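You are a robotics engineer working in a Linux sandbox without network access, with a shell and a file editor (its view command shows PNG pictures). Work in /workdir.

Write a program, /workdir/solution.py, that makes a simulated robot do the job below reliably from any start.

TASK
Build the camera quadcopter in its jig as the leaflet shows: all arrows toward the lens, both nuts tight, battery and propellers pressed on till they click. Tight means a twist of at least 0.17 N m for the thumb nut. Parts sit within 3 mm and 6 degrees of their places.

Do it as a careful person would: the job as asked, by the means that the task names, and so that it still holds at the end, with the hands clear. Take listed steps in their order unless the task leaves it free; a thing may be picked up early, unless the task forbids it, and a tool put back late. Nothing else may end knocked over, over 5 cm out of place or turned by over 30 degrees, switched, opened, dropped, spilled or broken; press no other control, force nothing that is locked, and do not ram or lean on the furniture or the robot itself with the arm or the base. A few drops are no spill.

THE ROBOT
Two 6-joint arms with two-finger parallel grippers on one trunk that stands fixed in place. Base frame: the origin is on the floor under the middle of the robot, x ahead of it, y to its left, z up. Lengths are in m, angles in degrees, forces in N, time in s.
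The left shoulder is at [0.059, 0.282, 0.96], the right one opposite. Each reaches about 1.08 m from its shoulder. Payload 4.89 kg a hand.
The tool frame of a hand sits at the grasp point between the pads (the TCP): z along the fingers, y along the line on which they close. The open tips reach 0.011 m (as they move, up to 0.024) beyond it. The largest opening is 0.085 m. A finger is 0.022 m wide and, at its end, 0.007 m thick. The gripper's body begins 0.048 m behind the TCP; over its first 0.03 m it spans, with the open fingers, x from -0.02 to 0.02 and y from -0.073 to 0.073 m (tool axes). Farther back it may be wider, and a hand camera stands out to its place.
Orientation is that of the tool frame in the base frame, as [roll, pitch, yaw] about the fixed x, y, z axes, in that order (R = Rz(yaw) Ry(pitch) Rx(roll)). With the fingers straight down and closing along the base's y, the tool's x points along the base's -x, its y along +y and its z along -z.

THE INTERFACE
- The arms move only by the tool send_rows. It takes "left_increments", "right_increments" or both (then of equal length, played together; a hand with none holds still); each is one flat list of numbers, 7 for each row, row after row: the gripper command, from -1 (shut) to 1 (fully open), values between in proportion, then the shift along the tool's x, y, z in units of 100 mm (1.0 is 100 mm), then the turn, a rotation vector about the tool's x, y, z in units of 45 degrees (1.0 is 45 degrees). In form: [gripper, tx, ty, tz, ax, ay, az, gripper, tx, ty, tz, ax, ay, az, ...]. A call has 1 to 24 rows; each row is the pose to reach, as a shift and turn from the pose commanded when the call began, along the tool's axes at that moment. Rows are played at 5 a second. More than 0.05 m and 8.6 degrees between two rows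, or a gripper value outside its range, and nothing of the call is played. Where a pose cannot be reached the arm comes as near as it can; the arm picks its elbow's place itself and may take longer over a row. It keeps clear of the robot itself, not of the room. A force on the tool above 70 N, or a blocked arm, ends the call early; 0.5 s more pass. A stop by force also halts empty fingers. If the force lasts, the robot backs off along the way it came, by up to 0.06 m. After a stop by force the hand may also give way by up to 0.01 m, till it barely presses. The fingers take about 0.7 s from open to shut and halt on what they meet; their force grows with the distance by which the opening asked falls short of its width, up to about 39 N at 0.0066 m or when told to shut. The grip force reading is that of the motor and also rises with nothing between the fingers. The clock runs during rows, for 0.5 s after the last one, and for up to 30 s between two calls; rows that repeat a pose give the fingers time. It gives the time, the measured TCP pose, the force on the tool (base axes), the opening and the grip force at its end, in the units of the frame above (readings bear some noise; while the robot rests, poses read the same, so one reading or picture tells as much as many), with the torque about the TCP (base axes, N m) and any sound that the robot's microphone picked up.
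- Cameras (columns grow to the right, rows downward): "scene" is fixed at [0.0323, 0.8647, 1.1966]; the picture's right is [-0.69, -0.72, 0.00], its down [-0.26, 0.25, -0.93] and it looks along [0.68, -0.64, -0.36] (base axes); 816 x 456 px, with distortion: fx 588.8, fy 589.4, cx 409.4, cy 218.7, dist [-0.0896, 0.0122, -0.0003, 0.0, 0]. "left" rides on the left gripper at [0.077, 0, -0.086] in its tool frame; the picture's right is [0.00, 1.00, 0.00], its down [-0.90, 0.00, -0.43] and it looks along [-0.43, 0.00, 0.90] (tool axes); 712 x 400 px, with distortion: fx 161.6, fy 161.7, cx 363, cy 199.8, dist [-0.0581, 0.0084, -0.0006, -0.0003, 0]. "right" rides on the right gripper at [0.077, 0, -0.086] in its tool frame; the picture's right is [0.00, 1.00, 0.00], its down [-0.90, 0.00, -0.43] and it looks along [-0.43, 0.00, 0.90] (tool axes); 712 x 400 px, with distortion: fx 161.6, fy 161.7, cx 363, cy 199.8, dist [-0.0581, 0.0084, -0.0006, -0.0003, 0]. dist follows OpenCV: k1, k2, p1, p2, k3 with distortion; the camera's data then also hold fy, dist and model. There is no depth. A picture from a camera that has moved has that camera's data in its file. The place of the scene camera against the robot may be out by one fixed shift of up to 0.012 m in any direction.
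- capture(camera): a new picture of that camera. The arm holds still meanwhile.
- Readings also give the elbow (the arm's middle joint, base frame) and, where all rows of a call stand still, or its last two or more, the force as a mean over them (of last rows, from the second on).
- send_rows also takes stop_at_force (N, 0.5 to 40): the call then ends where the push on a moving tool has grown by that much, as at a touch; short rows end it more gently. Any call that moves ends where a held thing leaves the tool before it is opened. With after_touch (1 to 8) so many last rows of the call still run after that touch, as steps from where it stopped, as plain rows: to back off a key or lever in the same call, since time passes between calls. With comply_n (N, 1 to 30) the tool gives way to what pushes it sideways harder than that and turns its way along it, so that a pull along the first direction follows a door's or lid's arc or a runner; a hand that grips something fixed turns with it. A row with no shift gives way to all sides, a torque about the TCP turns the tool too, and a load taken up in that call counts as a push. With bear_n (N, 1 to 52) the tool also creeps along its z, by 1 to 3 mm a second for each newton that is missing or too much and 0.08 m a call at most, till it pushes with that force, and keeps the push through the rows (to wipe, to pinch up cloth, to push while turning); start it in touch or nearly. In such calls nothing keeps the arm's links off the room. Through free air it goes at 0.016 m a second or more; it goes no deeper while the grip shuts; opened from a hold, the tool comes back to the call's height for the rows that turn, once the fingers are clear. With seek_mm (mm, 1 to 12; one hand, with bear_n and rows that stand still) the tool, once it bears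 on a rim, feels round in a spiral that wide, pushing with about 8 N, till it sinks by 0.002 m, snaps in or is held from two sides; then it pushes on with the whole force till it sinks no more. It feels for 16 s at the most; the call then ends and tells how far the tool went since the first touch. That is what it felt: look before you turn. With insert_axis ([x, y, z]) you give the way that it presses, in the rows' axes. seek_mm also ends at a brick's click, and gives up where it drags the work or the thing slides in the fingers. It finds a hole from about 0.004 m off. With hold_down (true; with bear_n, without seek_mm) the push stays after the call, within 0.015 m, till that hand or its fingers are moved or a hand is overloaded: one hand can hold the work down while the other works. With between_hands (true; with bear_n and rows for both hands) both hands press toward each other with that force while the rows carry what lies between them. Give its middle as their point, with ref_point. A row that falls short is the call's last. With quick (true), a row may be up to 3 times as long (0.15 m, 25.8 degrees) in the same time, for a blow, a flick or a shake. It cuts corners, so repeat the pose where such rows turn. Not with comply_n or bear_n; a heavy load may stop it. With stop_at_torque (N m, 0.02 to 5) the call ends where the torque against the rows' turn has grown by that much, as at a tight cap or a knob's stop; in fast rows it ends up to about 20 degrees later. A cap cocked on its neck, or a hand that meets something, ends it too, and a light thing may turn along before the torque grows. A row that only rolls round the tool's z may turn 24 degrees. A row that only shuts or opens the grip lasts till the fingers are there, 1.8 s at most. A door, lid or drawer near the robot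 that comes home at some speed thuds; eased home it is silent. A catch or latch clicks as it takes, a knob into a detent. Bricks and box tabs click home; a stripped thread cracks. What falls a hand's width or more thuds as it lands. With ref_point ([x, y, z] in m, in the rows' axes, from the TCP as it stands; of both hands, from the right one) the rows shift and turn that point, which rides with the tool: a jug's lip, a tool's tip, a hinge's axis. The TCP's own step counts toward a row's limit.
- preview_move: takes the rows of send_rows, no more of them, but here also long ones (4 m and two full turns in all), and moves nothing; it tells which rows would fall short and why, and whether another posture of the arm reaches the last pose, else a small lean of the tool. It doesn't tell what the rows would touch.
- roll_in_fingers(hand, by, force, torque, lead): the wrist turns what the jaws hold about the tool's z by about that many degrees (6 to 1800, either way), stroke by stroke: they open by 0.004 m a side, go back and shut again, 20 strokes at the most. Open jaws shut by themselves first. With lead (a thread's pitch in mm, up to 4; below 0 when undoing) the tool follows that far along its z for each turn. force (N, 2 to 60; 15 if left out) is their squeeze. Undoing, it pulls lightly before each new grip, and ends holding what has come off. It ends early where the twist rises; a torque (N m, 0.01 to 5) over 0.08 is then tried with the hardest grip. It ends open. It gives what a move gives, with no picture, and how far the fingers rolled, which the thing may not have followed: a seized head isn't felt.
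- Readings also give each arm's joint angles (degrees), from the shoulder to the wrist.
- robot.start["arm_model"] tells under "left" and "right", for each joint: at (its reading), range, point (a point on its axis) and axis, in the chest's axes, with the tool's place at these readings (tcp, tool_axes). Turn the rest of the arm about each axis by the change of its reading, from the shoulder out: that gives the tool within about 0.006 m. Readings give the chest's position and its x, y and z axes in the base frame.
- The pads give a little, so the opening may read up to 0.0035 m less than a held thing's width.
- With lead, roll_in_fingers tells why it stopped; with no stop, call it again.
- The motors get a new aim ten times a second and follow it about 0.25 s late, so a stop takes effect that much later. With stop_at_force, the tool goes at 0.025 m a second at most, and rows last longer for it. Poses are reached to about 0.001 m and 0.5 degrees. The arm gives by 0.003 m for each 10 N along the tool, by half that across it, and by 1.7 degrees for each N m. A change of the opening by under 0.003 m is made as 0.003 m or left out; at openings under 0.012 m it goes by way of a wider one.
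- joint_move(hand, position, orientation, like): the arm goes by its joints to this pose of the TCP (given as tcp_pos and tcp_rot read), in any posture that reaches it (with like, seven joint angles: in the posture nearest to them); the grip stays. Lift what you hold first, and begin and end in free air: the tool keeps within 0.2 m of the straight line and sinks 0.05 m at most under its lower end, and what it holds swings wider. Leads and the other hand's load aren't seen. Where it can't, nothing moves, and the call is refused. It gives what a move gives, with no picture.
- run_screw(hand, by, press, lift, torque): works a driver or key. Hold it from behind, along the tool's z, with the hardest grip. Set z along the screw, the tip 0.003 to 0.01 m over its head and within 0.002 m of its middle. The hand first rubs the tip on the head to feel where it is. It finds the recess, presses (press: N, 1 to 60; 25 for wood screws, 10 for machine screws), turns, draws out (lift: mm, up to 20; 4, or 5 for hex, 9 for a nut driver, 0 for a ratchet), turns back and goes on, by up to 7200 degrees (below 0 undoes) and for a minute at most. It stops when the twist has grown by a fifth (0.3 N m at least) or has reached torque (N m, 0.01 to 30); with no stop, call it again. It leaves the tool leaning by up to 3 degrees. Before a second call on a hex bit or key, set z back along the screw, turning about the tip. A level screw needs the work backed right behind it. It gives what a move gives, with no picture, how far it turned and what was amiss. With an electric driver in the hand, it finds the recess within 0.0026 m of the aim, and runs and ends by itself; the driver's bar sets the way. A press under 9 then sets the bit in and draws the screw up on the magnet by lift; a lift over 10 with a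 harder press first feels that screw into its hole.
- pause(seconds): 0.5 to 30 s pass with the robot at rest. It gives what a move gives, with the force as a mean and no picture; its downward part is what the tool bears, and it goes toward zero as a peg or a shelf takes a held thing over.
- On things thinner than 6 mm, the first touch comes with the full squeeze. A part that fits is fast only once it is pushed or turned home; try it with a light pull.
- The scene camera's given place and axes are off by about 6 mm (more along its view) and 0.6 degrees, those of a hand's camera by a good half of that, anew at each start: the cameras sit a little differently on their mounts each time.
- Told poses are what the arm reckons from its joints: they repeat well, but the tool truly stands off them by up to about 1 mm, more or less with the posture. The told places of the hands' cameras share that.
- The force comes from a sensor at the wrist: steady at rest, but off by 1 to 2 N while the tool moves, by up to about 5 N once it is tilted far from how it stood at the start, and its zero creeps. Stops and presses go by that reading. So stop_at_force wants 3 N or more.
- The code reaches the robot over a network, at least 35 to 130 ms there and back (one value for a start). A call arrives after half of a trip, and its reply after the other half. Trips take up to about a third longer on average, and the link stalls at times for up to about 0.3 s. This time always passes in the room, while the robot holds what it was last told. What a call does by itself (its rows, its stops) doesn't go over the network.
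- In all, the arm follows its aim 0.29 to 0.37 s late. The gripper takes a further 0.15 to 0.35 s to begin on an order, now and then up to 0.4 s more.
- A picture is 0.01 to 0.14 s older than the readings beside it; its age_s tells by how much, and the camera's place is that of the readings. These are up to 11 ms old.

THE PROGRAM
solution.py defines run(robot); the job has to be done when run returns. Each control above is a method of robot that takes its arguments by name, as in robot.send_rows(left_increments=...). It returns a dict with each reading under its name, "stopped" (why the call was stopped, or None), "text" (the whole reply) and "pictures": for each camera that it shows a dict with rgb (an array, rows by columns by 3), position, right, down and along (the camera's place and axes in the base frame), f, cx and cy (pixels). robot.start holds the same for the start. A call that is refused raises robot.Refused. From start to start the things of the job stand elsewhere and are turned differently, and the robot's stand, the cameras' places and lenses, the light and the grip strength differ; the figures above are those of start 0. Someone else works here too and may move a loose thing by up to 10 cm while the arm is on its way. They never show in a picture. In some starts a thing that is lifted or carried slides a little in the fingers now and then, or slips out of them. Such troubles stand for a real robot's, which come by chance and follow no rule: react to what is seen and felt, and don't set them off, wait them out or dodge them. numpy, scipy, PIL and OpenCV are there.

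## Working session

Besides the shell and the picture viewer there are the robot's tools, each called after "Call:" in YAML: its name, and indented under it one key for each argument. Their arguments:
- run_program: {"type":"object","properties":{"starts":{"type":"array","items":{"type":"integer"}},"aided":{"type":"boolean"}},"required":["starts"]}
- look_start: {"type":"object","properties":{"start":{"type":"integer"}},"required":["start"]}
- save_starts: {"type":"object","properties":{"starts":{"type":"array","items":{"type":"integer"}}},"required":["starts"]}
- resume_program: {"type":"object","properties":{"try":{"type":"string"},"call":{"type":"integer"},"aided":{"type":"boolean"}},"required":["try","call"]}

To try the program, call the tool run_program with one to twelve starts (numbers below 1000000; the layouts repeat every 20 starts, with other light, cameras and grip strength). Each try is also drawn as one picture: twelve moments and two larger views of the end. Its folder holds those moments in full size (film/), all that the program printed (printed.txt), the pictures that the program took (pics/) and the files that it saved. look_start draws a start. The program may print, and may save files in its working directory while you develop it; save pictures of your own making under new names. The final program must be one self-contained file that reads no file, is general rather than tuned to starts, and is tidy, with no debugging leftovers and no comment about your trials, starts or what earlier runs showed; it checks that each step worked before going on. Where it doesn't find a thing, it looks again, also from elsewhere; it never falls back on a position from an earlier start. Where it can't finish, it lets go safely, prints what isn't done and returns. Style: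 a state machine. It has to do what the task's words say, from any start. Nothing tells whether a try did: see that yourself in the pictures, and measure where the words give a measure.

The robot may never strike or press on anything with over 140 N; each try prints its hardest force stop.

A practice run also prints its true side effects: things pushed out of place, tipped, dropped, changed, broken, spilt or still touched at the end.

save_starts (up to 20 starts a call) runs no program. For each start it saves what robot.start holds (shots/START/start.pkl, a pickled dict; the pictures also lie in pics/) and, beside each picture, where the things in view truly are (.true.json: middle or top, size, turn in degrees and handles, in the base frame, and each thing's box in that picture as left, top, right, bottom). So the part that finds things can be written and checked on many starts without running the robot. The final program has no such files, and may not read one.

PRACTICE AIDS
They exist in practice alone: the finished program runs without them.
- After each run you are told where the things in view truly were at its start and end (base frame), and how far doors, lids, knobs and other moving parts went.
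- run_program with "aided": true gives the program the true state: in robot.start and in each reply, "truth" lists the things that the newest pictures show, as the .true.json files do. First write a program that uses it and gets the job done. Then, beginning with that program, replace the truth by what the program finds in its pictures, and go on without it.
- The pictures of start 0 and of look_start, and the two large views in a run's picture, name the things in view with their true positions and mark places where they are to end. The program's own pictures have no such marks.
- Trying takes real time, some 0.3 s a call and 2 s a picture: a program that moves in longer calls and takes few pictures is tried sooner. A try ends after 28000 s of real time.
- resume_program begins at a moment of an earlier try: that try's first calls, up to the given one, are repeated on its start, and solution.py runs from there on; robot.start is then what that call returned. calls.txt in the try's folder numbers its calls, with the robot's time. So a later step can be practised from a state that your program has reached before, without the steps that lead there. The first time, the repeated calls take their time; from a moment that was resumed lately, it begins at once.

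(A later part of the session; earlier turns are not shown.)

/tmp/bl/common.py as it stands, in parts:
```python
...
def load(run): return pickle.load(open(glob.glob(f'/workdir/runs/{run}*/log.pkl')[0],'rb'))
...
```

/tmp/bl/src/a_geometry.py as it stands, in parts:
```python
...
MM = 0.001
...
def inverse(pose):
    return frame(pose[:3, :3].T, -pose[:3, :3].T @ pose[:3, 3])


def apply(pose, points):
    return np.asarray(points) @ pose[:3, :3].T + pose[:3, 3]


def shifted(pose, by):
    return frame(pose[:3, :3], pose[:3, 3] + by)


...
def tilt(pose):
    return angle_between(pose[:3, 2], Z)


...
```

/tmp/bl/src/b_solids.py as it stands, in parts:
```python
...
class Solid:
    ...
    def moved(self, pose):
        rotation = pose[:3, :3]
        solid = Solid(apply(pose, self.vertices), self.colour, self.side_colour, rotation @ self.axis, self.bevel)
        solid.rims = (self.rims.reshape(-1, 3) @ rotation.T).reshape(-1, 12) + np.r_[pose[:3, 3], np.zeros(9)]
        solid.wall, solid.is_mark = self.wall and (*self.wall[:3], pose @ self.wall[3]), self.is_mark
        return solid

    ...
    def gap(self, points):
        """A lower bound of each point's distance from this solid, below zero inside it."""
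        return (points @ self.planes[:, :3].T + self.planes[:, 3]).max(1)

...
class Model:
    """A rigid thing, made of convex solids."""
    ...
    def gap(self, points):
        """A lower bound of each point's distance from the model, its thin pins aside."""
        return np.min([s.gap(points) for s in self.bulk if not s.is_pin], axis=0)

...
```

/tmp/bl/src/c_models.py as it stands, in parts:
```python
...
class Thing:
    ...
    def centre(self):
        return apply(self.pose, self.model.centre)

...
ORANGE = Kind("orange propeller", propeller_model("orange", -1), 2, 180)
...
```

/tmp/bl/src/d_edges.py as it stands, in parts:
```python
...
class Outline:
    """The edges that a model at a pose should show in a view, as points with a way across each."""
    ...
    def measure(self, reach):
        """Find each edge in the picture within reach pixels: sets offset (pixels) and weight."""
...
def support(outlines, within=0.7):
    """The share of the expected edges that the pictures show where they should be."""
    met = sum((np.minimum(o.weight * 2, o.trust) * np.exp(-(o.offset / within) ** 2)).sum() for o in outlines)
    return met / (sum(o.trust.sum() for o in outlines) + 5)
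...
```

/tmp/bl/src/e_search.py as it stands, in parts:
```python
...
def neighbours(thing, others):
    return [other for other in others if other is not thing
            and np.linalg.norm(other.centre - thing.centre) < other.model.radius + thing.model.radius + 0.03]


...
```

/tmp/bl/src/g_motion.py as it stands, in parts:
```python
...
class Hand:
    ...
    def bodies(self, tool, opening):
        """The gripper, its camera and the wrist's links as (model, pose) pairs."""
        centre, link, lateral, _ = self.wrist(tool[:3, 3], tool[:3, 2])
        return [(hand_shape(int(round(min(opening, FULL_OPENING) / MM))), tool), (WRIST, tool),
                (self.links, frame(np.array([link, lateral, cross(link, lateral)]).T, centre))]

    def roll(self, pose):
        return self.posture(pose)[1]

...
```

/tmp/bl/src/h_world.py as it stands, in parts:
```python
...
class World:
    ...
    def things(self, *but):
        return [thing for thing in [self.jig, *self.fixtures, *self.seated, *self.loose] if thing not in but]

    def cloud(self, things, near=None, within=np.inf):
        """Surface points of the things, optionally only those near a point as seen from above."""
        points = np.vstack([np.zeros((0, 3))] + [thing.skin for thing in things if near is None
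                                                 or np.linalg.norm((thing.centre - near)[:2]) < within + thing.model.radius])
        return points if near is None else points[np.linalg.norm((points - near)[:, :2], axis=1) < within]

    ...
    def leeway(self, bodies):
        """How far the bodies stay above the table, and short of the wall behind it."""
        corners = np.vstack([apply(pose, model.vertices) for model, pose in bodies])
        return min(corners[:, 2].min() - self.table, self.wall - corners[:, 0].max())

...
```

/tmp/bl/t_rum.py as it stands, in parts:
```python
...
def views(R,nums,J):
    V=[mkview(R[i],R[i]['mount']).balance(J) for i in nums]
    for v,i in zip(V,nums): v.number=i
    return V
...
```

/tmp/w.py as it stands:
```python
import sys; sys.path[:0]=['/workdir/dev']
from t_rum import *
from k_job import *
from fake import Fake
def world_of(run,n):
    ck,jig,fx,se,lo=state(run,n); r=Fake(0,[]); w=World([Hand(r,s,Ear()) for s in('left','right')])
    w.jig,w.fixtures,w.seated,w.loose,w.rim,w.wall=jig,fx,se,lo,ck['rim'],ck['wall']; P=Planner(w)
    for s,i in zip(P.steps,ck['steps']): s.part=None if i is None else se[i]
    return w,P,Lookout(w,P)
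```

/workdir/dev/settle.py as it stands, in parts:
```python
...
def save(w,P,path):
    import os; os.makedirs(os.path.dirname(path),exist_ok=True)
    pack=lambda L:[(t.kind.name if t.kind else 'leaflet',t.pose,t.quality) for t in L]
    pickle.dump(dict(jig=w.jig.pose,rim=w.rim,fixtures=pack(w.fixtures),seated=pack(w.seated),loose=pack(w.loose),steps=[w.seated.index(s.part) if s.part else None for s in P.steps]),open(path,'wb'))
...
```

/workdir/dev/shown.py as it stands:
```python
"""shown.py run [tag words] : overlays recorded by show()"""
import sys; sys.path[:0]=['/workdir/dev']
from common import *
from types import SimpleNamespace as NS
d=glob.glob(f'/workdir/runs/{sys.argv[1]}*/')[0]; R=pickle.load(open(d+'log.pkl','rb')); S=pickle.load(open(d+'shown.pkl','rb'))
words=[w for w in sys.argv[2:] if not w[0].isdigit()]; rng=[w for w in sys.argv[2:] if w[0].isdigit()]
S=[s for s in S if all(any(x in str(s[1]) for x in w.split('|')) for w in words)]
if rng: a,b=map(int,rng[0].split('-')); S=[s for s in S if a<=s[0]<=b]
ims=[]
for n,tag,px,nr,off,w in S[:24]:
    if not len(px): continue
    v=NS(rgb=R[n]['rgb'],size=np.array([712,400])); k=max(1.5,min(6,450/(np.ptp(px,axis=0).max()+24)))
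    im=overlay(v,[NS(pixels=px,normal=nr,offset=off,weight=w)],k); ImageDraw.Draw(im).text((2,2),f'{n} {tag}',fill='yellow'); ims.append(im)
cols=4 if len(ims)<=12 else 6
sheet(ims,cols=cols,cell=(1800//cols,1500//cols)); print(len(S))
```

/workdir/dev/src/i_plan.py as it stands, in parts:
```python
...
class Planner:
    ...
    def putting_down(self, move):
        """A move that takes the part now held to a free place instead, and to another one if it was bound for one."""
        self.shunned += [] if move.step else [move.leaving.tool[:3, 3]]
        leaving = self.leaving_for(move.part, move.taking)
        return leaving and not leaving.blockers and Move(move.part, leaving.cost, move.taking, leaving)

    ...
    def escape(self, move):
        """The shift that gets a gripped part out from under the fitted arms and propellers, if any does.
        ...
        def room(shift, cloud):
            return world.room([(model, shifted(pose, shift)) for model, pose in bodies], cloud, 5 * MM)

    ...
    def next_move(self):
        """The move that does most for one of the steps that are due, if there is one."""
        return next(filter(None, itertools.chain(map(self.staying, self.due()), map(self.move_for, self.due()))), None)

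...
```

```bash
cd /workdir; export OMP_NUM_THREADS=1; sed -n '/CHECKPOINT 415/,/== insert t=644/p' runs/046_start235/log.txt | cut -c1-220; cat > /tmp/y2.py <<'E'
from w import *
def plot(w,m,c,extra=()):
    im=Image.new('RGB',(700,700),'white'); d=ImageDraw.Draw(im)
    def dots(P,col):
        for p in P: d.point((350-(p[1]-c[1])*3500,350-(p[0]-c[0])*3500),fill=col)
    dots(w.jig.skin,'#ccc'); dots(w.cloud(w.seated),'black'); dots(m.part.skin,'red'); dots(m.part.skin+m.escape,'blue') if m.escape.any() else 0
    h=apply(m.taking.tool,m.hand.bodies(m.taking.tool,m.taking.opening)[0][0].skin); dots(h[h[:,2]<w.table+.05],'green'); return im
ims=[]
for run,n in (('046_start235',415),('046_start236',int(sys.argv[1]))):
    w,P,L=world_of(run,n); m=P.next_move(); print(m.part.kind.name,m.part.centre,m.escape,tilt(m.part.pose),m.taking.grip.width,m.taking.tool[:3,2]); ims.append(plot(w,m,m.part.centre))
o=Image.new('RGB',(1400,700)); o.paste(ims[0],(0,0)); o.paste(ims[1],(700,0)); o.save('/tmp/a.png')
E
grep -E 'STRESS|SETBACK|^choose|^examined|^down|^shut|CHECKP|^remeas|^hold' runs/046_start236/log.txt | awk '/STRESS drop orange/{f=1} f' | cut -c1-130 | head -70; N=$(grep -E 'CHECKP|ESCAPE' runs/046_start236/log.txt | grep -B1 -m1 ESCAPE | head -1 | cut -d' ' -f2); cd /tmp; python y2.py $N
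```

```text
CHECKPOINT 415 seated 7
choose flight controller fit left 3.56 0 [ 0.65 -0.01  0.75] [0.63 0.05 0.8 ] tilts [0. 0. 0. 0.] 
== inspect t=612 call=415 cpu=86
lag [-1.83  0.42 -3.12] [-0.14  0.01 -0.04] [ 0.  -0.1  0. ]
lag [-2.03  0.52 -3.22] [-0.    0.   -0.04] [ 0.3 -0.2 -0.3]
remeasure flight controller 2 [0.66, 0.55, 0.57, 0.55] [ 0.54  0.04  0.1   0.89 -1.48  0.07] 1.95
grounded -0.62
== choose t=629 call=422 cpu=87
choose flight controller fit left 1.22 0 [ 0.65 -0.01  0.75] [0.63 0.05 0.81] tilts [2. 0. 2. 0.] 
== take t=629 call=422 cpu=87
down [ 0.17 -0.18 -0.14  0.01 -0.08  0.08] [ 0.4 -0.6 -0.2]
shut 40.3 40.2 [ 0.4 -0.6  0. ] 43.6
hold [ 0.35 -0.08  0.46 -0.58  1.58  0.17] sight [ 0.38 -0.11  0.56 -0.6   2.29  0.18] 0.58
== aim t=637 call=427 cpu=87
slide [-0.15  0.02  0.16 -0.01  0.32  0.03] px 0.13 [0.66 0.54 0.28 0.56 0.54 0.32 0.54 0.54 0.29]
seat [ 0.14 -0.11 -0.05 -0.   -0.    0.02] 0.22
== insert t=644 call=431 cpu=87
STRESS drop orange propeller [-0.37 95.44 95.69]
SETBACK the orange propeller slipped out of the fingers
CHECKPOINT 1010 seated 16
examined orange propeller [696.36 -56.63 757.03] 170.33 0.76 5
CHECKPOINT 1023 seated 16
choose orange propeller relay right 23.75 0 [ 0.7  -0.06  0.76] [ 0.6  -0.18  0.77] tilts [170. 125.  10.  55.] ('ESCAPE', array([
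remeasure orange propeller 3 [0.8] [ 0.13 -0.04 -2.95 -0.27  0.83  0.14] 170.82
choose orange propeller relay right 21.69 0 [ 0.7  -0.06  0.76] [ 0.6  -0.18  0.77] tilts [171. 125.   9.  55.] ('ESCAPE', array([
down [-0.58  0.48  0.33  0.06  0.12 -0.16] [0.2 0.4 0.8]
shut 0.0 14.0 [0.3 0.3 0.9] 25.0
SETBACK the fingers did not close on the orange propeller as they should
CHECKPOINT 1035 seated 16
choose orange propeller relay right 22.23 0 [ 0.7  -0.06  0.76] [ 0.54 -0.04  0.77] tilts [171. 105.  65.  15.] ('ESCAPE', array([
remeasure orange propeller 3 [0.77] [-0.07  0.11 -2.51 -0.34  0.65 -0.09] 171.3
choose orange propeller relay right 20.2 0 [ 0.7  -0.06  0.76] [ 0.54 -0.04  0.77] tilts [171. 105.  65.  15.] ('ESCAPE', array([ 
down [-0.43 -0.43  0.43 -0.15 -0.02 -0.04] [ 1.6 -0.3  0.9]
shut 0.0 14.0 [ 1.6 -0.3  0.8] 25.0
SETBACK the fingers did not close on the orange propeller as they should
CHECKPOINT 1047 seated 16
choose orange propeller relay right 25.95 0 [ 0.7  -0.06  0.76] [ 0.6  -0.18  0.77] tilts [171. 125.   9.  55.] ('ESCAPE', array([
remeasure orange propeller 3 [0.79] [ 0.13 -0.04 -3.19  1.01 -0.47  0.2 ] 170.21
choose orange propeller relay right 24.28 0 [ 0.7  -0.06  0.76] [ 0.6  -0.18  0.77] tilts [170. 125.  10.  55.] ('ESCAPE', array([
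down [ 0.38  0.66 -0.07 -0.05 -0.2  -0.01] [0.1 0.6 0.3]
shut 0.0 14.0 [0.4 0.5 0.5] 24.5
SETBACK the fingers did not close on the orange propeller as they should
CHECKPOINT 1060 seated 16
choose orange propeller relay left 24.18 0 [ 0.7  -0.06  0.76] [ 0.57 -0.04  0.78] tilts [170. 180.  10.   0.] ('ESCAPE', array([ 
remeasure orange propeller 3 [0.7] [ 1.36  0.66 -2.13  0.48  0.31 -0.6 ] 169.8
choose orange propeller relay left 22.21 0 [ 0.7  -0.06  0.76] [ 0.57 -0.04  0.78] tilts [170. 180.  10.   0.] ('ESCAPE', array([ 
down [ 0.4   0.25  0.02  0.11 -0.16 -0.14] [ 0.8 -0.8  0.1]
shut 0.0 14.0 [ 1.1 -0.6  1.4] 21.4
SETBACK the fingers did not close on the orange propeller as they should
CHECKPOINT 1076 seated 16
choose orange propeller relay right 24.74 0 [ 0.7  -0.06  0.76] [ 0.54 -0.04  0.77] tilts [170. 105.  66.  15.] ('ESCAPE', array([
remeasure orange propeller 3 [0.77] [ 0.05  0.17 -2.93  0.69  0.12 -0.49] 169.14
choose orange propeller relay right 22.85 0 [ 0.7  -0.06  0.76] [ 0.54 -0.04  0.77] tilts [169. 105.  67.  15.] ('ESCAPE', array([
down [ 0.27 -0.48 -0.98 -0.2   0.3   0.05] [1.6 0.  1.1]
shut 12.3 14.0 [ 3.  -0.5  2.2] 31.0
hold [-0.39 -0.13  0.07 -0.22 -1.11 -0.38] sight [-1.01 -0.2   0.63 -0.22 -2.94 -0.43] 0.25
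SETBACK the orange propeller slipped out of the fingers
CHECKPOINT 1103 seated 16
examined orange propeller [696.48 -60.49 756.74] 172.44 0.81 5
CHECKPOINT 1113 seated 16
choose orange propeller relay right 22.49 0 [ 0.7  -0.06  0.76] [ 0.56 -0.02  0.77] tilts [172. 125.  48.  10.] ('ESCAPE', array([
remeasure orange propeller 3 [0.8] [-0.27  0.21 -2.43 -0.89  0.16 -0.07] 173.28
choose orange propeller relay right 20.45 0 [ 0.7  -0.06  0.76] [ 0.56 -0.02  0.77] tilts [173. 125.  47.  10.] ('ESCAPE', array([
down [-0.78  0.33  0.26  0.11  0.09 -0.05] [1.3 0.1 0.6]
shut 0.0 14.0 [1.4 0.1 0.6] 25.2
SETBACK the fingers did not close on the orange propeller as they should
CHECKPOINT 1125 seated 16
choose orange propeller relay right 22.83 0 [ 0.7  -0.06  0.76] [ 0.58 -0.04  0.77] tilts [173. 125.  47.  10.] ('ESCAPE', array([
remeasure orange propeller 3 [0.79] [-0.02 -0.21 -2.16  0.92  0.28  0.15] 172.61
choose orange propeller relay right 20.69 0 [ 0.7  -0.06  0.76] [ 0.58 -0.04  0.77] tilts [173. 125.  48.  10.] ('ESCAPE', array([
down [-0.29 -0.02  0.24  0.1   0.34 -0.07] [1.3 0.  0.6]
shut 0.0 14.0 [1.4 0.1 0.5] 24.6
SETBACK the fingers did not close on the orange propeller as they should
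CHECKPOINT 1137 seated 16
choose orange propeller relay right 25.19 0 [ 0.7  -0.06  0.76] [ 0.58 -0.04  0.77] tilts [173. 125.  48.  10.] ('ESCAPE', array([
remeasure orange propeller 3 [0.79] [ 0.01 -0.04 -3.8  -0.61 -0.61 -0.11] 172.85
choose orange propeller relay right 26.62 0 [ 0.7  -0.06  0.76] [ 0.6  -0.18  0.77] tilts [173. 125.   7.  55.] ('ESCAPE', array([
down [-0.57 -0.06 -0.47 -0.03 -0.18 -0.18] [0.4 0.5 0.4]
shut 0.0 14.0 [0.1 0.6 0.4] 25.6
SETBACK the fingers did not close on the orange propeller as they should
CHECKPOINT 1149 seated 16
choose orange propeller relay left 26.54 0 [ 0.7  -0.06  0.76] [ 0.57 -0.04  0.78] tilts [173. 180.   7.   0.] ('ESCAPE', array([ 
remeasure orange propeller 3 [0.69] [ 0.93  0.49 -3.93 -0.51 -1.32 -0.49] 172.43
choose orange propeller relay left 25.89 0 [ 0.7  -0.06  0.76] [ 0.57 -0.04  0.78] tilts [172. 180.   8.   0.] ('ESCAPE', array([ 
down [ 0.08 -0.07  0.2   0.08  0.25 -0.3 ] [ 0.8 -1.1 -0.3]
shut 0.0 14.0 [ 0.1 -1.6  1.1] 21.2
SETBACK the fingers did not close on the orange propeller as they should
flight controller [ 0.647 -0.014  0.75 ] [0. 0. 0.] 0.2432829451267996 0.04020000000000001 [ 0.004  0.    -1.   ]
orange propeller [ 0.696 -0.057  0.757] [ 0.005 -0.009  0.005] 170.328149386987 0.014 [ 0.053  0.159 -0.986]
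```

View /tmp/a.png

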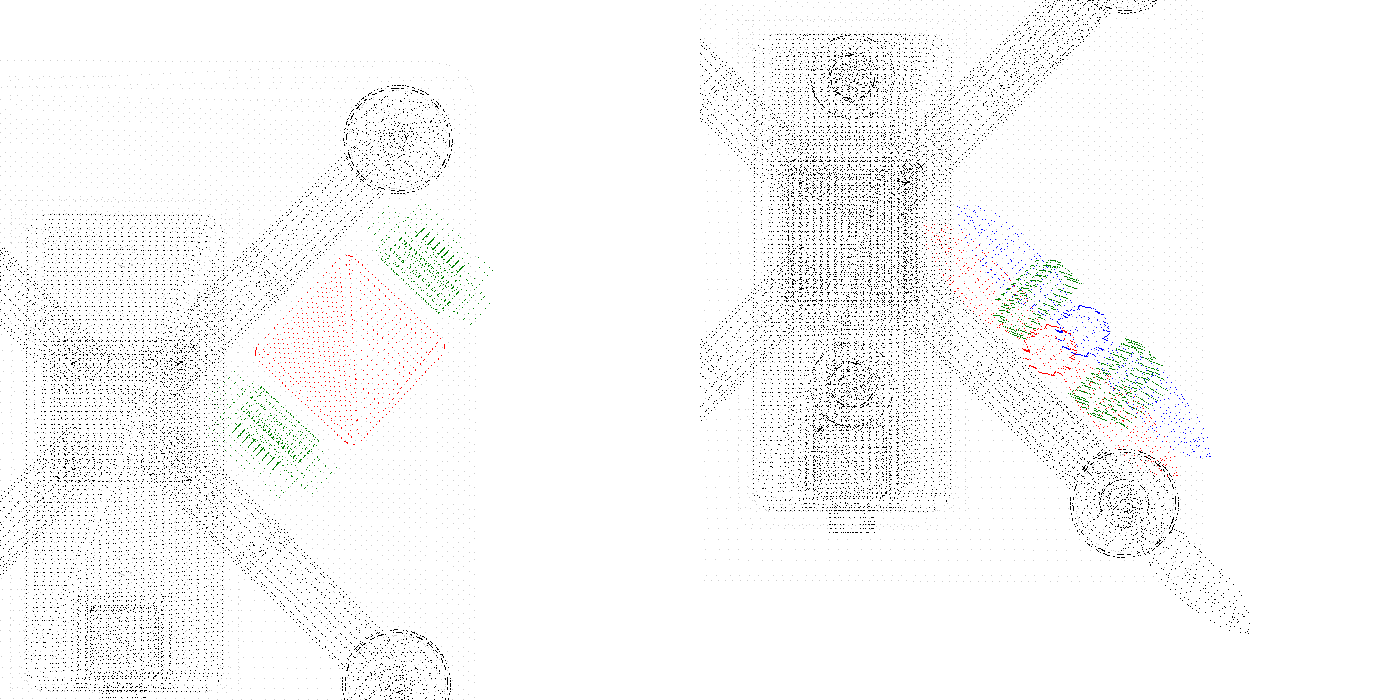

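```bash
cd /workdir; export OMP_NUM_THREADS=1; cat > /tmp/y3.py <<'E'
from w import *
w,P,L=world_of('046_start236',1023); p=next(t for t in w.loose if t.kind is ORANGE); T=p.pose
for dz in range(1,-7,-1):
    p.pose=shifted(T,dz*MM*Z); print(dz,round(p.centre[2]/MM,1),[(o.kind.name if o.kind else 'jig',round(o.gap(p.skin).min()/MM,1)) for o in neighbours(p,w.things(p)) if o.gap(p.skin).min()<3*MM])
E
(cd /tmp; python y3.py); sed -n '/^def neighbours/,/^def search/p' dev/src/e_search.py; grep grounded runs/046_start236/log.txt | tail -9 | tr '\n' ' '; python dev/shown.py 046_start235 examine | tail -5; sed -n '/STRESS drop flight/,/CHECKPOINT 405/p' runs/046_start235/log.txt | cut -c1-250
```

```text
1 758.0 [('jig', np.float64(-2.8)), ('motor arm', np.float64(0.2)), ('clamp plate', np.float64(1.5))]
0 757.0 [('jig', np.float64(-2.8)), ('motor arm', np.float64(0.2)), ('clamp plate', np.float64(2.5))]
-1 756.0 [('jig', np.float64(-2.8)), ('motor arm', np.float64(0.2))]
-2 755.0 [('jig', np.float64(-2.8)), ('motor arm', np.float64(0.2))]
-3 754.0 [('jig', np.float64(-2.8)), ('motor arm', np.float64(0.6))]
-4 753.0 [('jig', np.float64(-2.8)), ('motor arm', np.float64(0.9))]
-5 752.0 [('jig', np.float64(-2.5)), ('motor arm', np.float64(1.3))]
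-6 751.0 [('jig', np.float64(-2.9)), ('motor arm', np.float64(1.6))]
def neighbours(thing, others):
    return [other for other in others if other is not thing
            and np.linalg.norm(other.centre - thing.centre) < other.model.radius + thing.model.radius + 0.03]


def screens_near(thing, others):
    """Those of the others that may stand between a camera and the thing, as (model, pose) pairs."""
    return [(other.model, other.pose) for other in neighbours(thing, others)]


def overlap(thing, others):
    """The share of a thing that lies inside any of the others."""
    core = apply(thing.pose, thing.model.core)
    gaps = [other.gap(core) for other in neighbours(thing, others)]
    return float(np.mean(np.min(gaps, axis=0) < 0)) if gaps else 0.0


def fits_in(thing, others, table):
    """Whether a thing could lie there: neither sunk into the table nor in the place of another."""
    return thing.skin[:, 2].min() > table - 6 * MM and overlap(thing, others) < 0.15


def levelled(model, pose, table):
    """The nearest pose in which a model stands upright on the table, if that is near."""
    level = frame(align(pose[:3, 2], Z) @ pose[:3, :3])
    level = shifted(level, apply(pose, model.centre) - apply(level, model.centre))
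    level[2, 3] = table
    return [level] * int(np.abs(apply(pose, model.vertices) - apply(level, model.vertices)).max() < 4 * MM)


def hover(thing, others, table):
    """How far a thing is from resting on the table or on any of the others; below zero if it is sunk into them."""
    return min([thing.skin[:, 2].min() - table] + [other.gap(thing.skin).min() for other in neighbours(thing, others)])


def grounded(thing, others, table):
    """The thing, set onto what lies under it if it was fitted a little too high or too low."""
    gap = hover(thing, others, table)
    if abs(gap) < 3 * MM and abs(thing.skin[:, 2].min() - table) > 0.1 * MM:
        thing.pose = shifted(thing.pose, -gap * Z)
    return thing


def refine(thing, views, others, table, reaches=(9, 7, 5, 3, 2), stride=2):
    """Fit a thing to the views; one that stands level on the table is held to that."""
    model, screens, guess = thing.model, screens_near(thing, others), thing.pose
    pose, outlines = fit(model, guess, views, reaches, (10 * MM, 15), screens, stride)
    thing.pose, thing.quality = min((pose @ end for end in thing.kind.ends), key=tilt), quality(outlines)
    propped = any(other.gap(thing.skin).min() < 1.5 * MM for other in neighbours(thing, others))
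    trials = ([(level, reaches[-2:], 0.88 if propped else 0.7) for level in levelled(model, thing.pose, table)]
              or [(level, reaches, 1.0) for level in levelled(model, guess, table)])
    for level, reaches, share in trials:
        pose, outlines = fit(model, level, views, reaches, ((0.01, 0.01, 1e-5), (0.01, 0.01, 15)), screens, stride)
        if quality(outlines) > share * thing.quality:
            thing.pose, thing.quality = pose, quality(outlines)
    return thing


def seeds(kind, plan, known, rim):
    """Poses at which a kind might stand, the likeliest first: on the table, then higher up."""
    for lift in (0, 7, 14):
        poses = plan.peaks(kind, lift, 60)
        centres = np.reshape([apply(pose, kind.model.centre) for pose in poses], (-1, 3))
        free = np.min([other.gap(centres) for other in known], axis=0) > (kind not in TRAYS) * 2.5 * MM
        yield from list(itertools.compress(poses, free & (inset(rim, centres) > 3 * MM)))[:kind.count + (3 if lift else 8)]


def search(kind, wanted, plan, known, rim):
grounded -2.64 grounded -2.88 grounded -2.62 grounded -2.03 grounded -2.35 grounded -2.88 grounded -2.76 grounded -2.68 grounded -2.28 20
STRESS drop flight controller [-45.91  85.99  97.78]
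SETBACK the flight controller slipped out of the fingers
== recover t=590 call=394 cpu=80
   > 395 pause {'seconds': 1} 
== choose t=600 call=405 cpu=80
CHECKPOINT 405 seated 7
```

View /tmp/a.png

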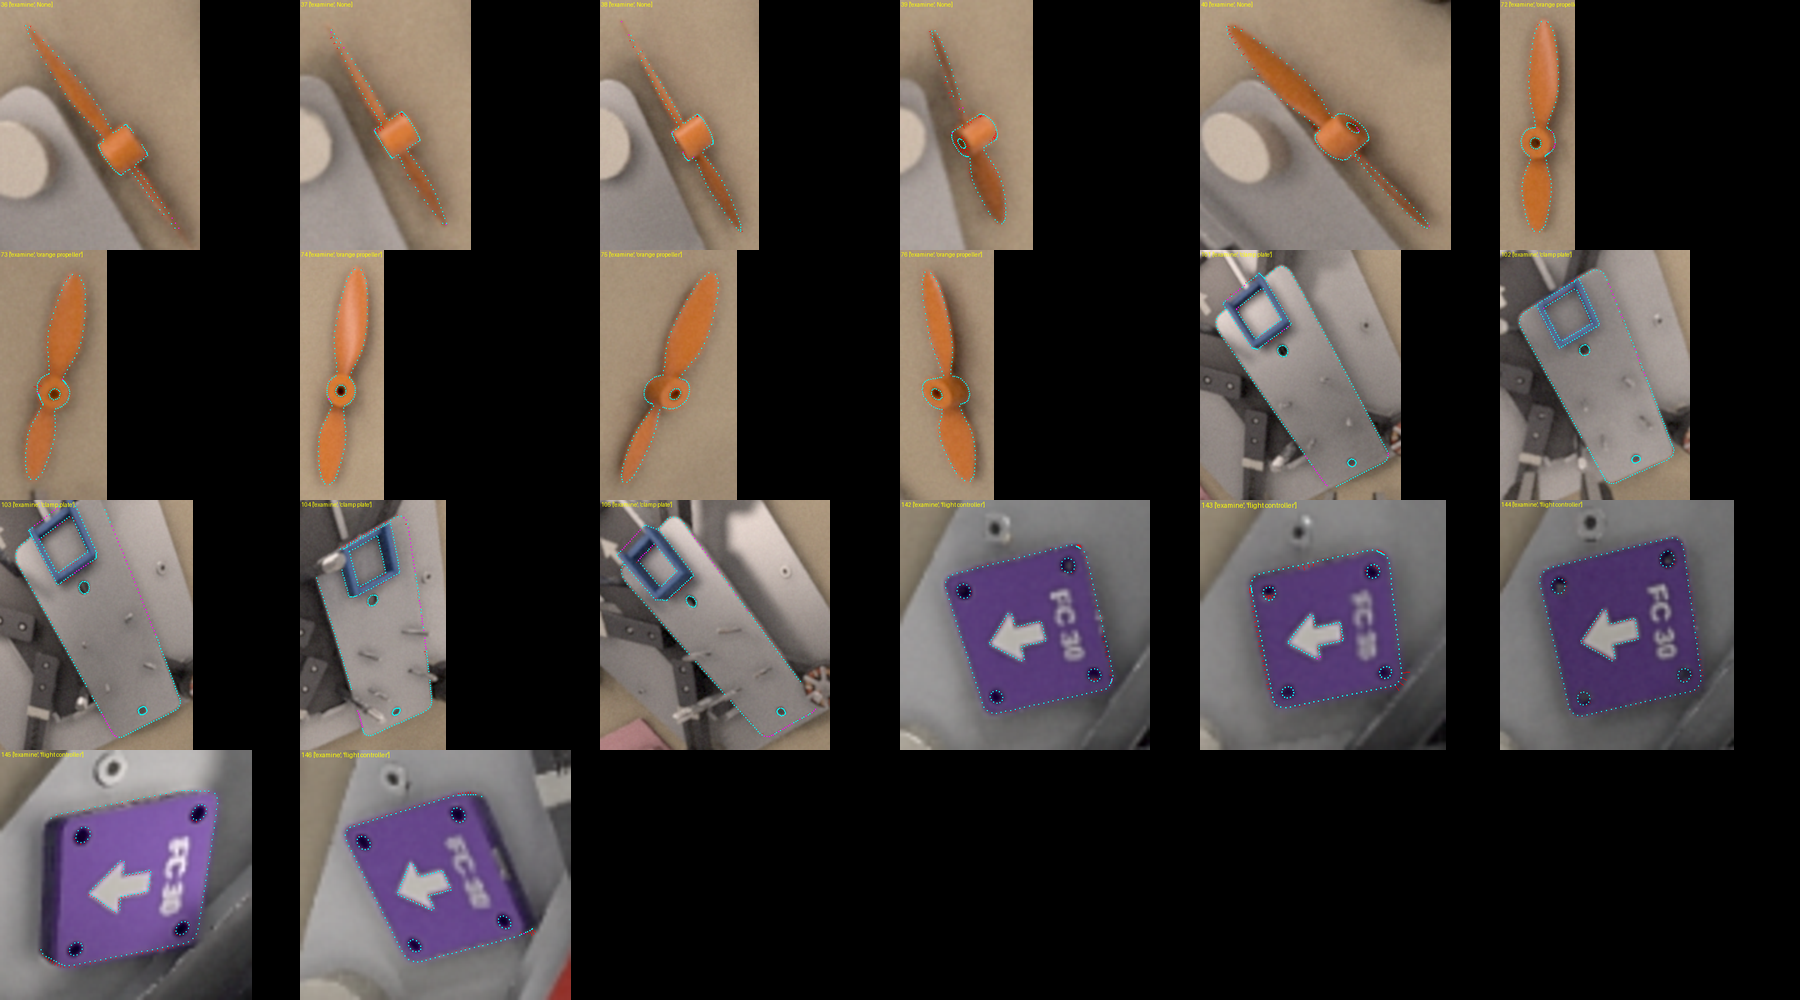

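```bash
cd /workdir; export OMP_NUM_THREADS=1; cat > /tmp/y4.py <<'E'
from w import *
run='046_start235'; w,P,L=world_of(run,415); R=load(run)
model=Model([s.moved(inverse(w.jig.pose)@t.pose) for t in w.seated for s in t.model.solids])
for i in range(134,153):
    v=views(R,[i],w.jig.pose); print(i,R[i]['tag'],round(support([Outline(v[0],model,w.jig.pose).measure(2)]),2))
w,P,L=world_of(run,415); m=P.next_move(); h=m.hand
for op in (m.taking.opening,m.taking.grip.width):
  B=h.bodies(m.taking.tool,op)
  for t in w.seated+[w.jig]: print(round(op/MM),t.kind.name if t.kind else 'jig',[round(w.room([(B[0][0],shifted(B[0][1],z*MM*Z))],t.skin,.01)/MM,1) for z in range(0,40,4)])
E
(cd /tmp; python y4.py); sed -n '/^42[2-9] /p' runs/046_start235/calls.txt | cut -c1-200; cat dev/src/c_hand_shape.py | cut -c1-200
```

```text
134 ['verify', 'flight camera'] 0.59
135 ['inspect', 'flight controller'] 0.0
136 ['inspect', 'flight controller'] 0.0
137 ['take', 'flight controller'] 0.0
138 ['recover', 'flight controller'] 0.06
139 ['recover', 'flight controller'] 0.06
140 ['recover', 'flight controller'] 0.08
141 ['recover', 'flight controller'] 0.11
142 ['examine', 'flight controller'] 0.06
143 ['examine', 'flight controller'] 0.12
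144 ['examine', 'flight controller'] 0.06
145 ['examine', 'flight controller'] 0.07
146 ['examine', 'flight controller'] 0.07
147 ['inspect', 'flight controller'] 0.06
148 ['inspect', 'flight controller'] 0.1
149 ['take', 'flight controller'] 0.06
150 ['aim', 'flight controller'] 0.08
151 ['aim', 'flight controller'] 0.07
152 ['aim', 'flight controller'] 0.08
50 motor arm [10.0, 10.0, 10.0, 10.0, 10.0, 10.0, 10.0, 10.0, 10.0, 10.0]
50 motor arm [np.float64(4.3), np.float64(6.7), np.float64(9.2), np.float64(9.3), np.float64(9.3), np.float64(9.4), np.float64(9.7), np.float64(9.9), np.float64(9.9), np.float64(10.0)]
50 motor arm [10.0, 10.0, 10.0, 10.0, 10.0, 10.0, 10.0, 10.0, 10.0, 10.0]
50 motor arm [10.0, 10.0, 10.0, 10.0, 10.0, 10.0, 10.0, 10.0, 10.0, 10.0]
50 clamp plate [np.float64(1.8), np.float64(3.3), np.float64(3.6), np.float64(4.1), np.float64(4.4), np.float64(4.5), np.float64(4.5), np.float64(5.7), np.float64(9.7), 10.0]
50 speed controller [np.float64(6.9), np.float64(8.3), np.float64(8.4), np.float64(8.9), np.float64(9.2), np.float64(9.2), np.float64(9.6), 10.0, 10.0, 10.0]
50 flight camera [10.0, 10.0, 10.0, 10.0, 10.0, 10.0, 10.0, 10.0, 10.0, 10.0]
50 jig [np.float64(1.7), np.float64(2.1), np.float64(4.0), np.float64(5.4), np.float64(7.1), 10.0, 10.0, 10.0, 10.0, 10.0]
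40 motor arm [10.0, 10.0, 10.0, 10.0, 10.0, 10.0, 10.0, 10.0, 10.0, 10.0]
40 motor arm [np.float64(4.9), np.float64(7.2), np.float64(10.0), 10.0, 10.0, 10.0, 10.0, 10.0, 10.0, 10.0]
40 motor arm [10.0, 10.0, 10.0, 10.0, 10.0, 10.0, 10.0, 10.0, 10.0, 10.0]
40 motor arm [10.0, 10.0, 10.0, 10.0, 10.0, 10.0, 10.0, 10.0, 10.0, 10.0]
40 clamp plate [np.float64(4.9), np.float64(5.4), np.float64(5.7), np.float64(6.1), np.float64(6.4), np.float64(6.6), np.float64(6.8), np.float64(7.1), np.float64(8.1), 10.0]
40 speed controller [np.float64(6.4), np.float64(8.8), 10.0, 10.0, 10.0, 10.0, 10.0, 10.0, 10.0, 10.0]
40 flight camera [10.0, 10.0, 10.0, 10.0, 10.0, 10.0, 10.0, 10.0, 10.0, 10.0]
40 jig [np.float64(1.5), np.float64(3.8), np.float64(4.5), np.float64(6.8), np.float64(6.8), np.float64(9.5), 10.0, 10.0, 10.0, 10.0]
422 629.3 s capture
423 631.6 s send_rows
424 633.6 s send_rows
425 635.6 s send_rows
426 635.7 s capture
427 637.3 s send_rows
428 642.3 s send_rows
429 642.4 s capture
from b_solids import *  # DEV


# ---------------------------------------------------------------- the shape of a hand

FULL_OPENING = 85 * MM
DOWN = np.diag([-1.0, 1.0, -1.0])
CAMERA = frame(turn(Y, -25.5) @ turn(Z, 90), (77 * MM, 0, -86 * MM))


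def tip_reach(opening):
    """How far the fingertips stand beyond the TCP at this opening."""
    return (11 + 57 * (np.sqrt(1 - ((opening / MM / 2 - 5.1) / 57) ** 2) - 0.755)) * MM


@functools.lru_cache(maxsize=None)
def hand_shape(millimetres):
    """The gripper and its camera in the tool frame, at an opening in whole millimetres."""
    w, tip = millimetres / 2, tip_reach(millimetres * MM) / MM
    swing = np.radians(46) * (1 - millimetres / 85)
    crank = np.array([30.6 + 32 * np.cos(swing - 0.13), -83.5 + 32 * np.sin(swing - 0.13)])
    sections = [(11.2, [(w, tip), (w + 7.5, tip), (w + 8.5, tip - 18), (w + 8.5, tip - 38), (w, tip - 38)]),
                (8.5, [(w + 7, tip - 9), (w + 12, tip - 13), (w + 15, tip - 40), (w + 7, tip - 40)]),
                (14, [(w + 1, tip - 39), (w + 13, tip - 37), (w + 30, tip - 45), (w + 32, tip - 54), (w + 1, tip - 50)]),
                (14, [(w + 32, tip - 49), (w + 10, tip - 49), crank + (8, 2), crank + (3, -8), (25, -90)]),
                (20, [(w + 1, tip - 41), (w + 12, tip - 39), (w + 15, tip - 46), (21, -80), (6, -80)])]
    solids = [lump([(x, side * y, z) for x in (-half, half) for y, z in outline], "hand")
              for side in (-1, 1) for half, outline in sections]
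    solids.append(lump([(x * i, y * j, z) for i in (-1, 1) for j in (-1, 1)
                        for x, y, z in ((20, 24, -48), (26, 34, -78), (38, 42, -105))], "hand"))
    return Model(solids)


WRIST = Model([prism(circle(0, 0, 45), -300, -100, "hand", edges=""),
               lump([(x, y, z) for x in (35, 98) for y in (-22, 22) for z in (-125, -80)], "hand")])
```

```bash
cd /workdir; export OMP_NUM_THREADS=1; grep -E '^   > 12(0[5-9]|1|2[0-3])' runs/046_start229/log.txt | cut -c1-420; grep CHECKP runs/046_start229/log.txt | tail -6; cat > /tmp/y5.py <<'E'
from w import *
w,P,L=world_of('046_start229',int(sys.argv[1])); m=P.next_move(); h=m.hand
ims=[]
for k in range(3):
    T=m.leaving.tool; print(h.side,T[:3,3],T[:3,2],T[:3,0],h.roll(T),m.cost)
    B=h.bodies(T,m.taking.grip.width)
    print(' leeway',[round(w.leeway([b])/MM) for b in B],[(t.kind.name if t.kind else 'jig',[round(w.room([b],t.skin,.05)/MM) for b in B]) for t in w.things(m.part) if w.room(B,t.skin,.05)<.04])
    im=Image.new('RGB',(600,600),'white'); d=ImageDraw.Draw(im); c=w.jig.pose[:3,3]-(.1,0,0)
    def dots(Q,col):
        for p in Q: d.point((300-(p[1]-c[1])*700,300-(p[0]-c[0])*700),fill=col)
    dots(w.cloud(w.things()),'black')
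    for b,col in zip(B,('green','blue','red')): dots(apply(b[1],b[0].skin)[::5],col)
    ims.append(im); m=P.putting_down(m)
    if not m: break
o=Image.new('RGB',(1800,600)); [o.paste(im,(600*i,0)) for i,im in enumerate(ims)]; o.save('/tmp/a.png')
E
N=$(grep CHECKP runs/046_start229/log.txt | awk '$2<=1200{n=$2} END{print n}'); cd /tmp; python y5.py $N; grep -n "^PLAUS\|^DOUBT\|^SURE\|^FAINT" /workdir/dev/src/*.py
```

```text
   > 1208 send_rows {'stop_at_force': 3.5} the left wrist leant on something, up to 34 N | hardest press of base, trunk or arm so far: 34 N | stopped in row 17 (left hand): F
   > 1209 send_rows {'stop_at_force': 6} hardest press of base, trunk or arm so far: 34 N | stopped in row 1 (left hand): F
   > 1211 pause {'seconds': 1} hardest press of base, trunk or arm so far: 34 N
   > 1215 send_rows {'stop_at_force': 3.5} the left wrist leant on something, up to 25 N | hardest press of base, trunk or arm so far: 34 N | stops so far: 1 | stopped in row 3 (left hand): the arm was blocked (hand on something outside); the commanded pose is now the measured one
   > 1216 send_rows {'stop_at_force': 6} the left wrist leant on something, up to 80 N | hardest press of base, trunk or arm so far: 79 N | stops so far: 2 | stopped in row 4 (left hand): the arm was blocked (hand on something outside); the commanded pose is now the measured one
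   > 1220 pause {'seconds': 1} hardest press of base, trunk or arm so far: 79 N | stops so far: 2
   > 1221 send_rows {'quick': False} hardest press of base, trunk or arm so far: 79 N | stops so far: 3, the hardest at 70 N | stopped in row 8 (left hand): the force on the tool passed its limit at 70 N (the readings are from after the stop); the commanded pose is now the measured one
   > 1222 pause {'seconds': 1} hardest press of base, trunk or arm so far: 79 N | stops so far: 3, the hardest at 70 N
   > 1223 send_rows {'stop_at_force': 4} hardest press of base, trunk or arm so far: 79 N | stops so far: 3, the hardest at 70 N | stopped in row 3 (left hand): F
CHECKPOINT 1153 seated 17
CHECKPOINT 1180 seated 17
CHECKPOINT 1190 seated 17
CHECKPOINT 1235 seated 17
CHECKPOINT 1245 seated 17
CHECKPOINT 1267 seated 18
left [ 0.459 -0.032  0.792] [ 0.     0.94  -0.342] [0.    0.342 0.94 ] 16.147352013180093 15.738575450353819
 leeway [33, 44, 48] [('jig', [37, 50, 50]), ('motor arm', [21, 42, 50]), ('clamp plate', [38, 50, 50]), ('flight camera', [39, 50, 50]), ('orange propeller', [12, 25, 49])]
left [0.498 0.081 0.792] [-0.814 -0.47  -0.342] [-0.296 -0.171  0.94 ] -14.992837745984978 2.9548450542901064
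 leeway [33, 44, 49] [('jig', [25, 50, 50]), ('propeller board', [50, 50, 31]), ('motor arm', [18, 50, 50])]
left [0.578 0.181 0.792] [-0.814 -0.47  -0.342] [-0.296 -0.171  0.94 ] -10.8650083386886 3.306560543886737
 leeway [33, 44, 49] [('propeller board', [37, 28, 42])]
/workdir/dev/src/e_search.py:7:SURE, PLAUSIBLE, DOUBTFUL, FAINT = 0.55, 0.42, 0.3, 0.25
```

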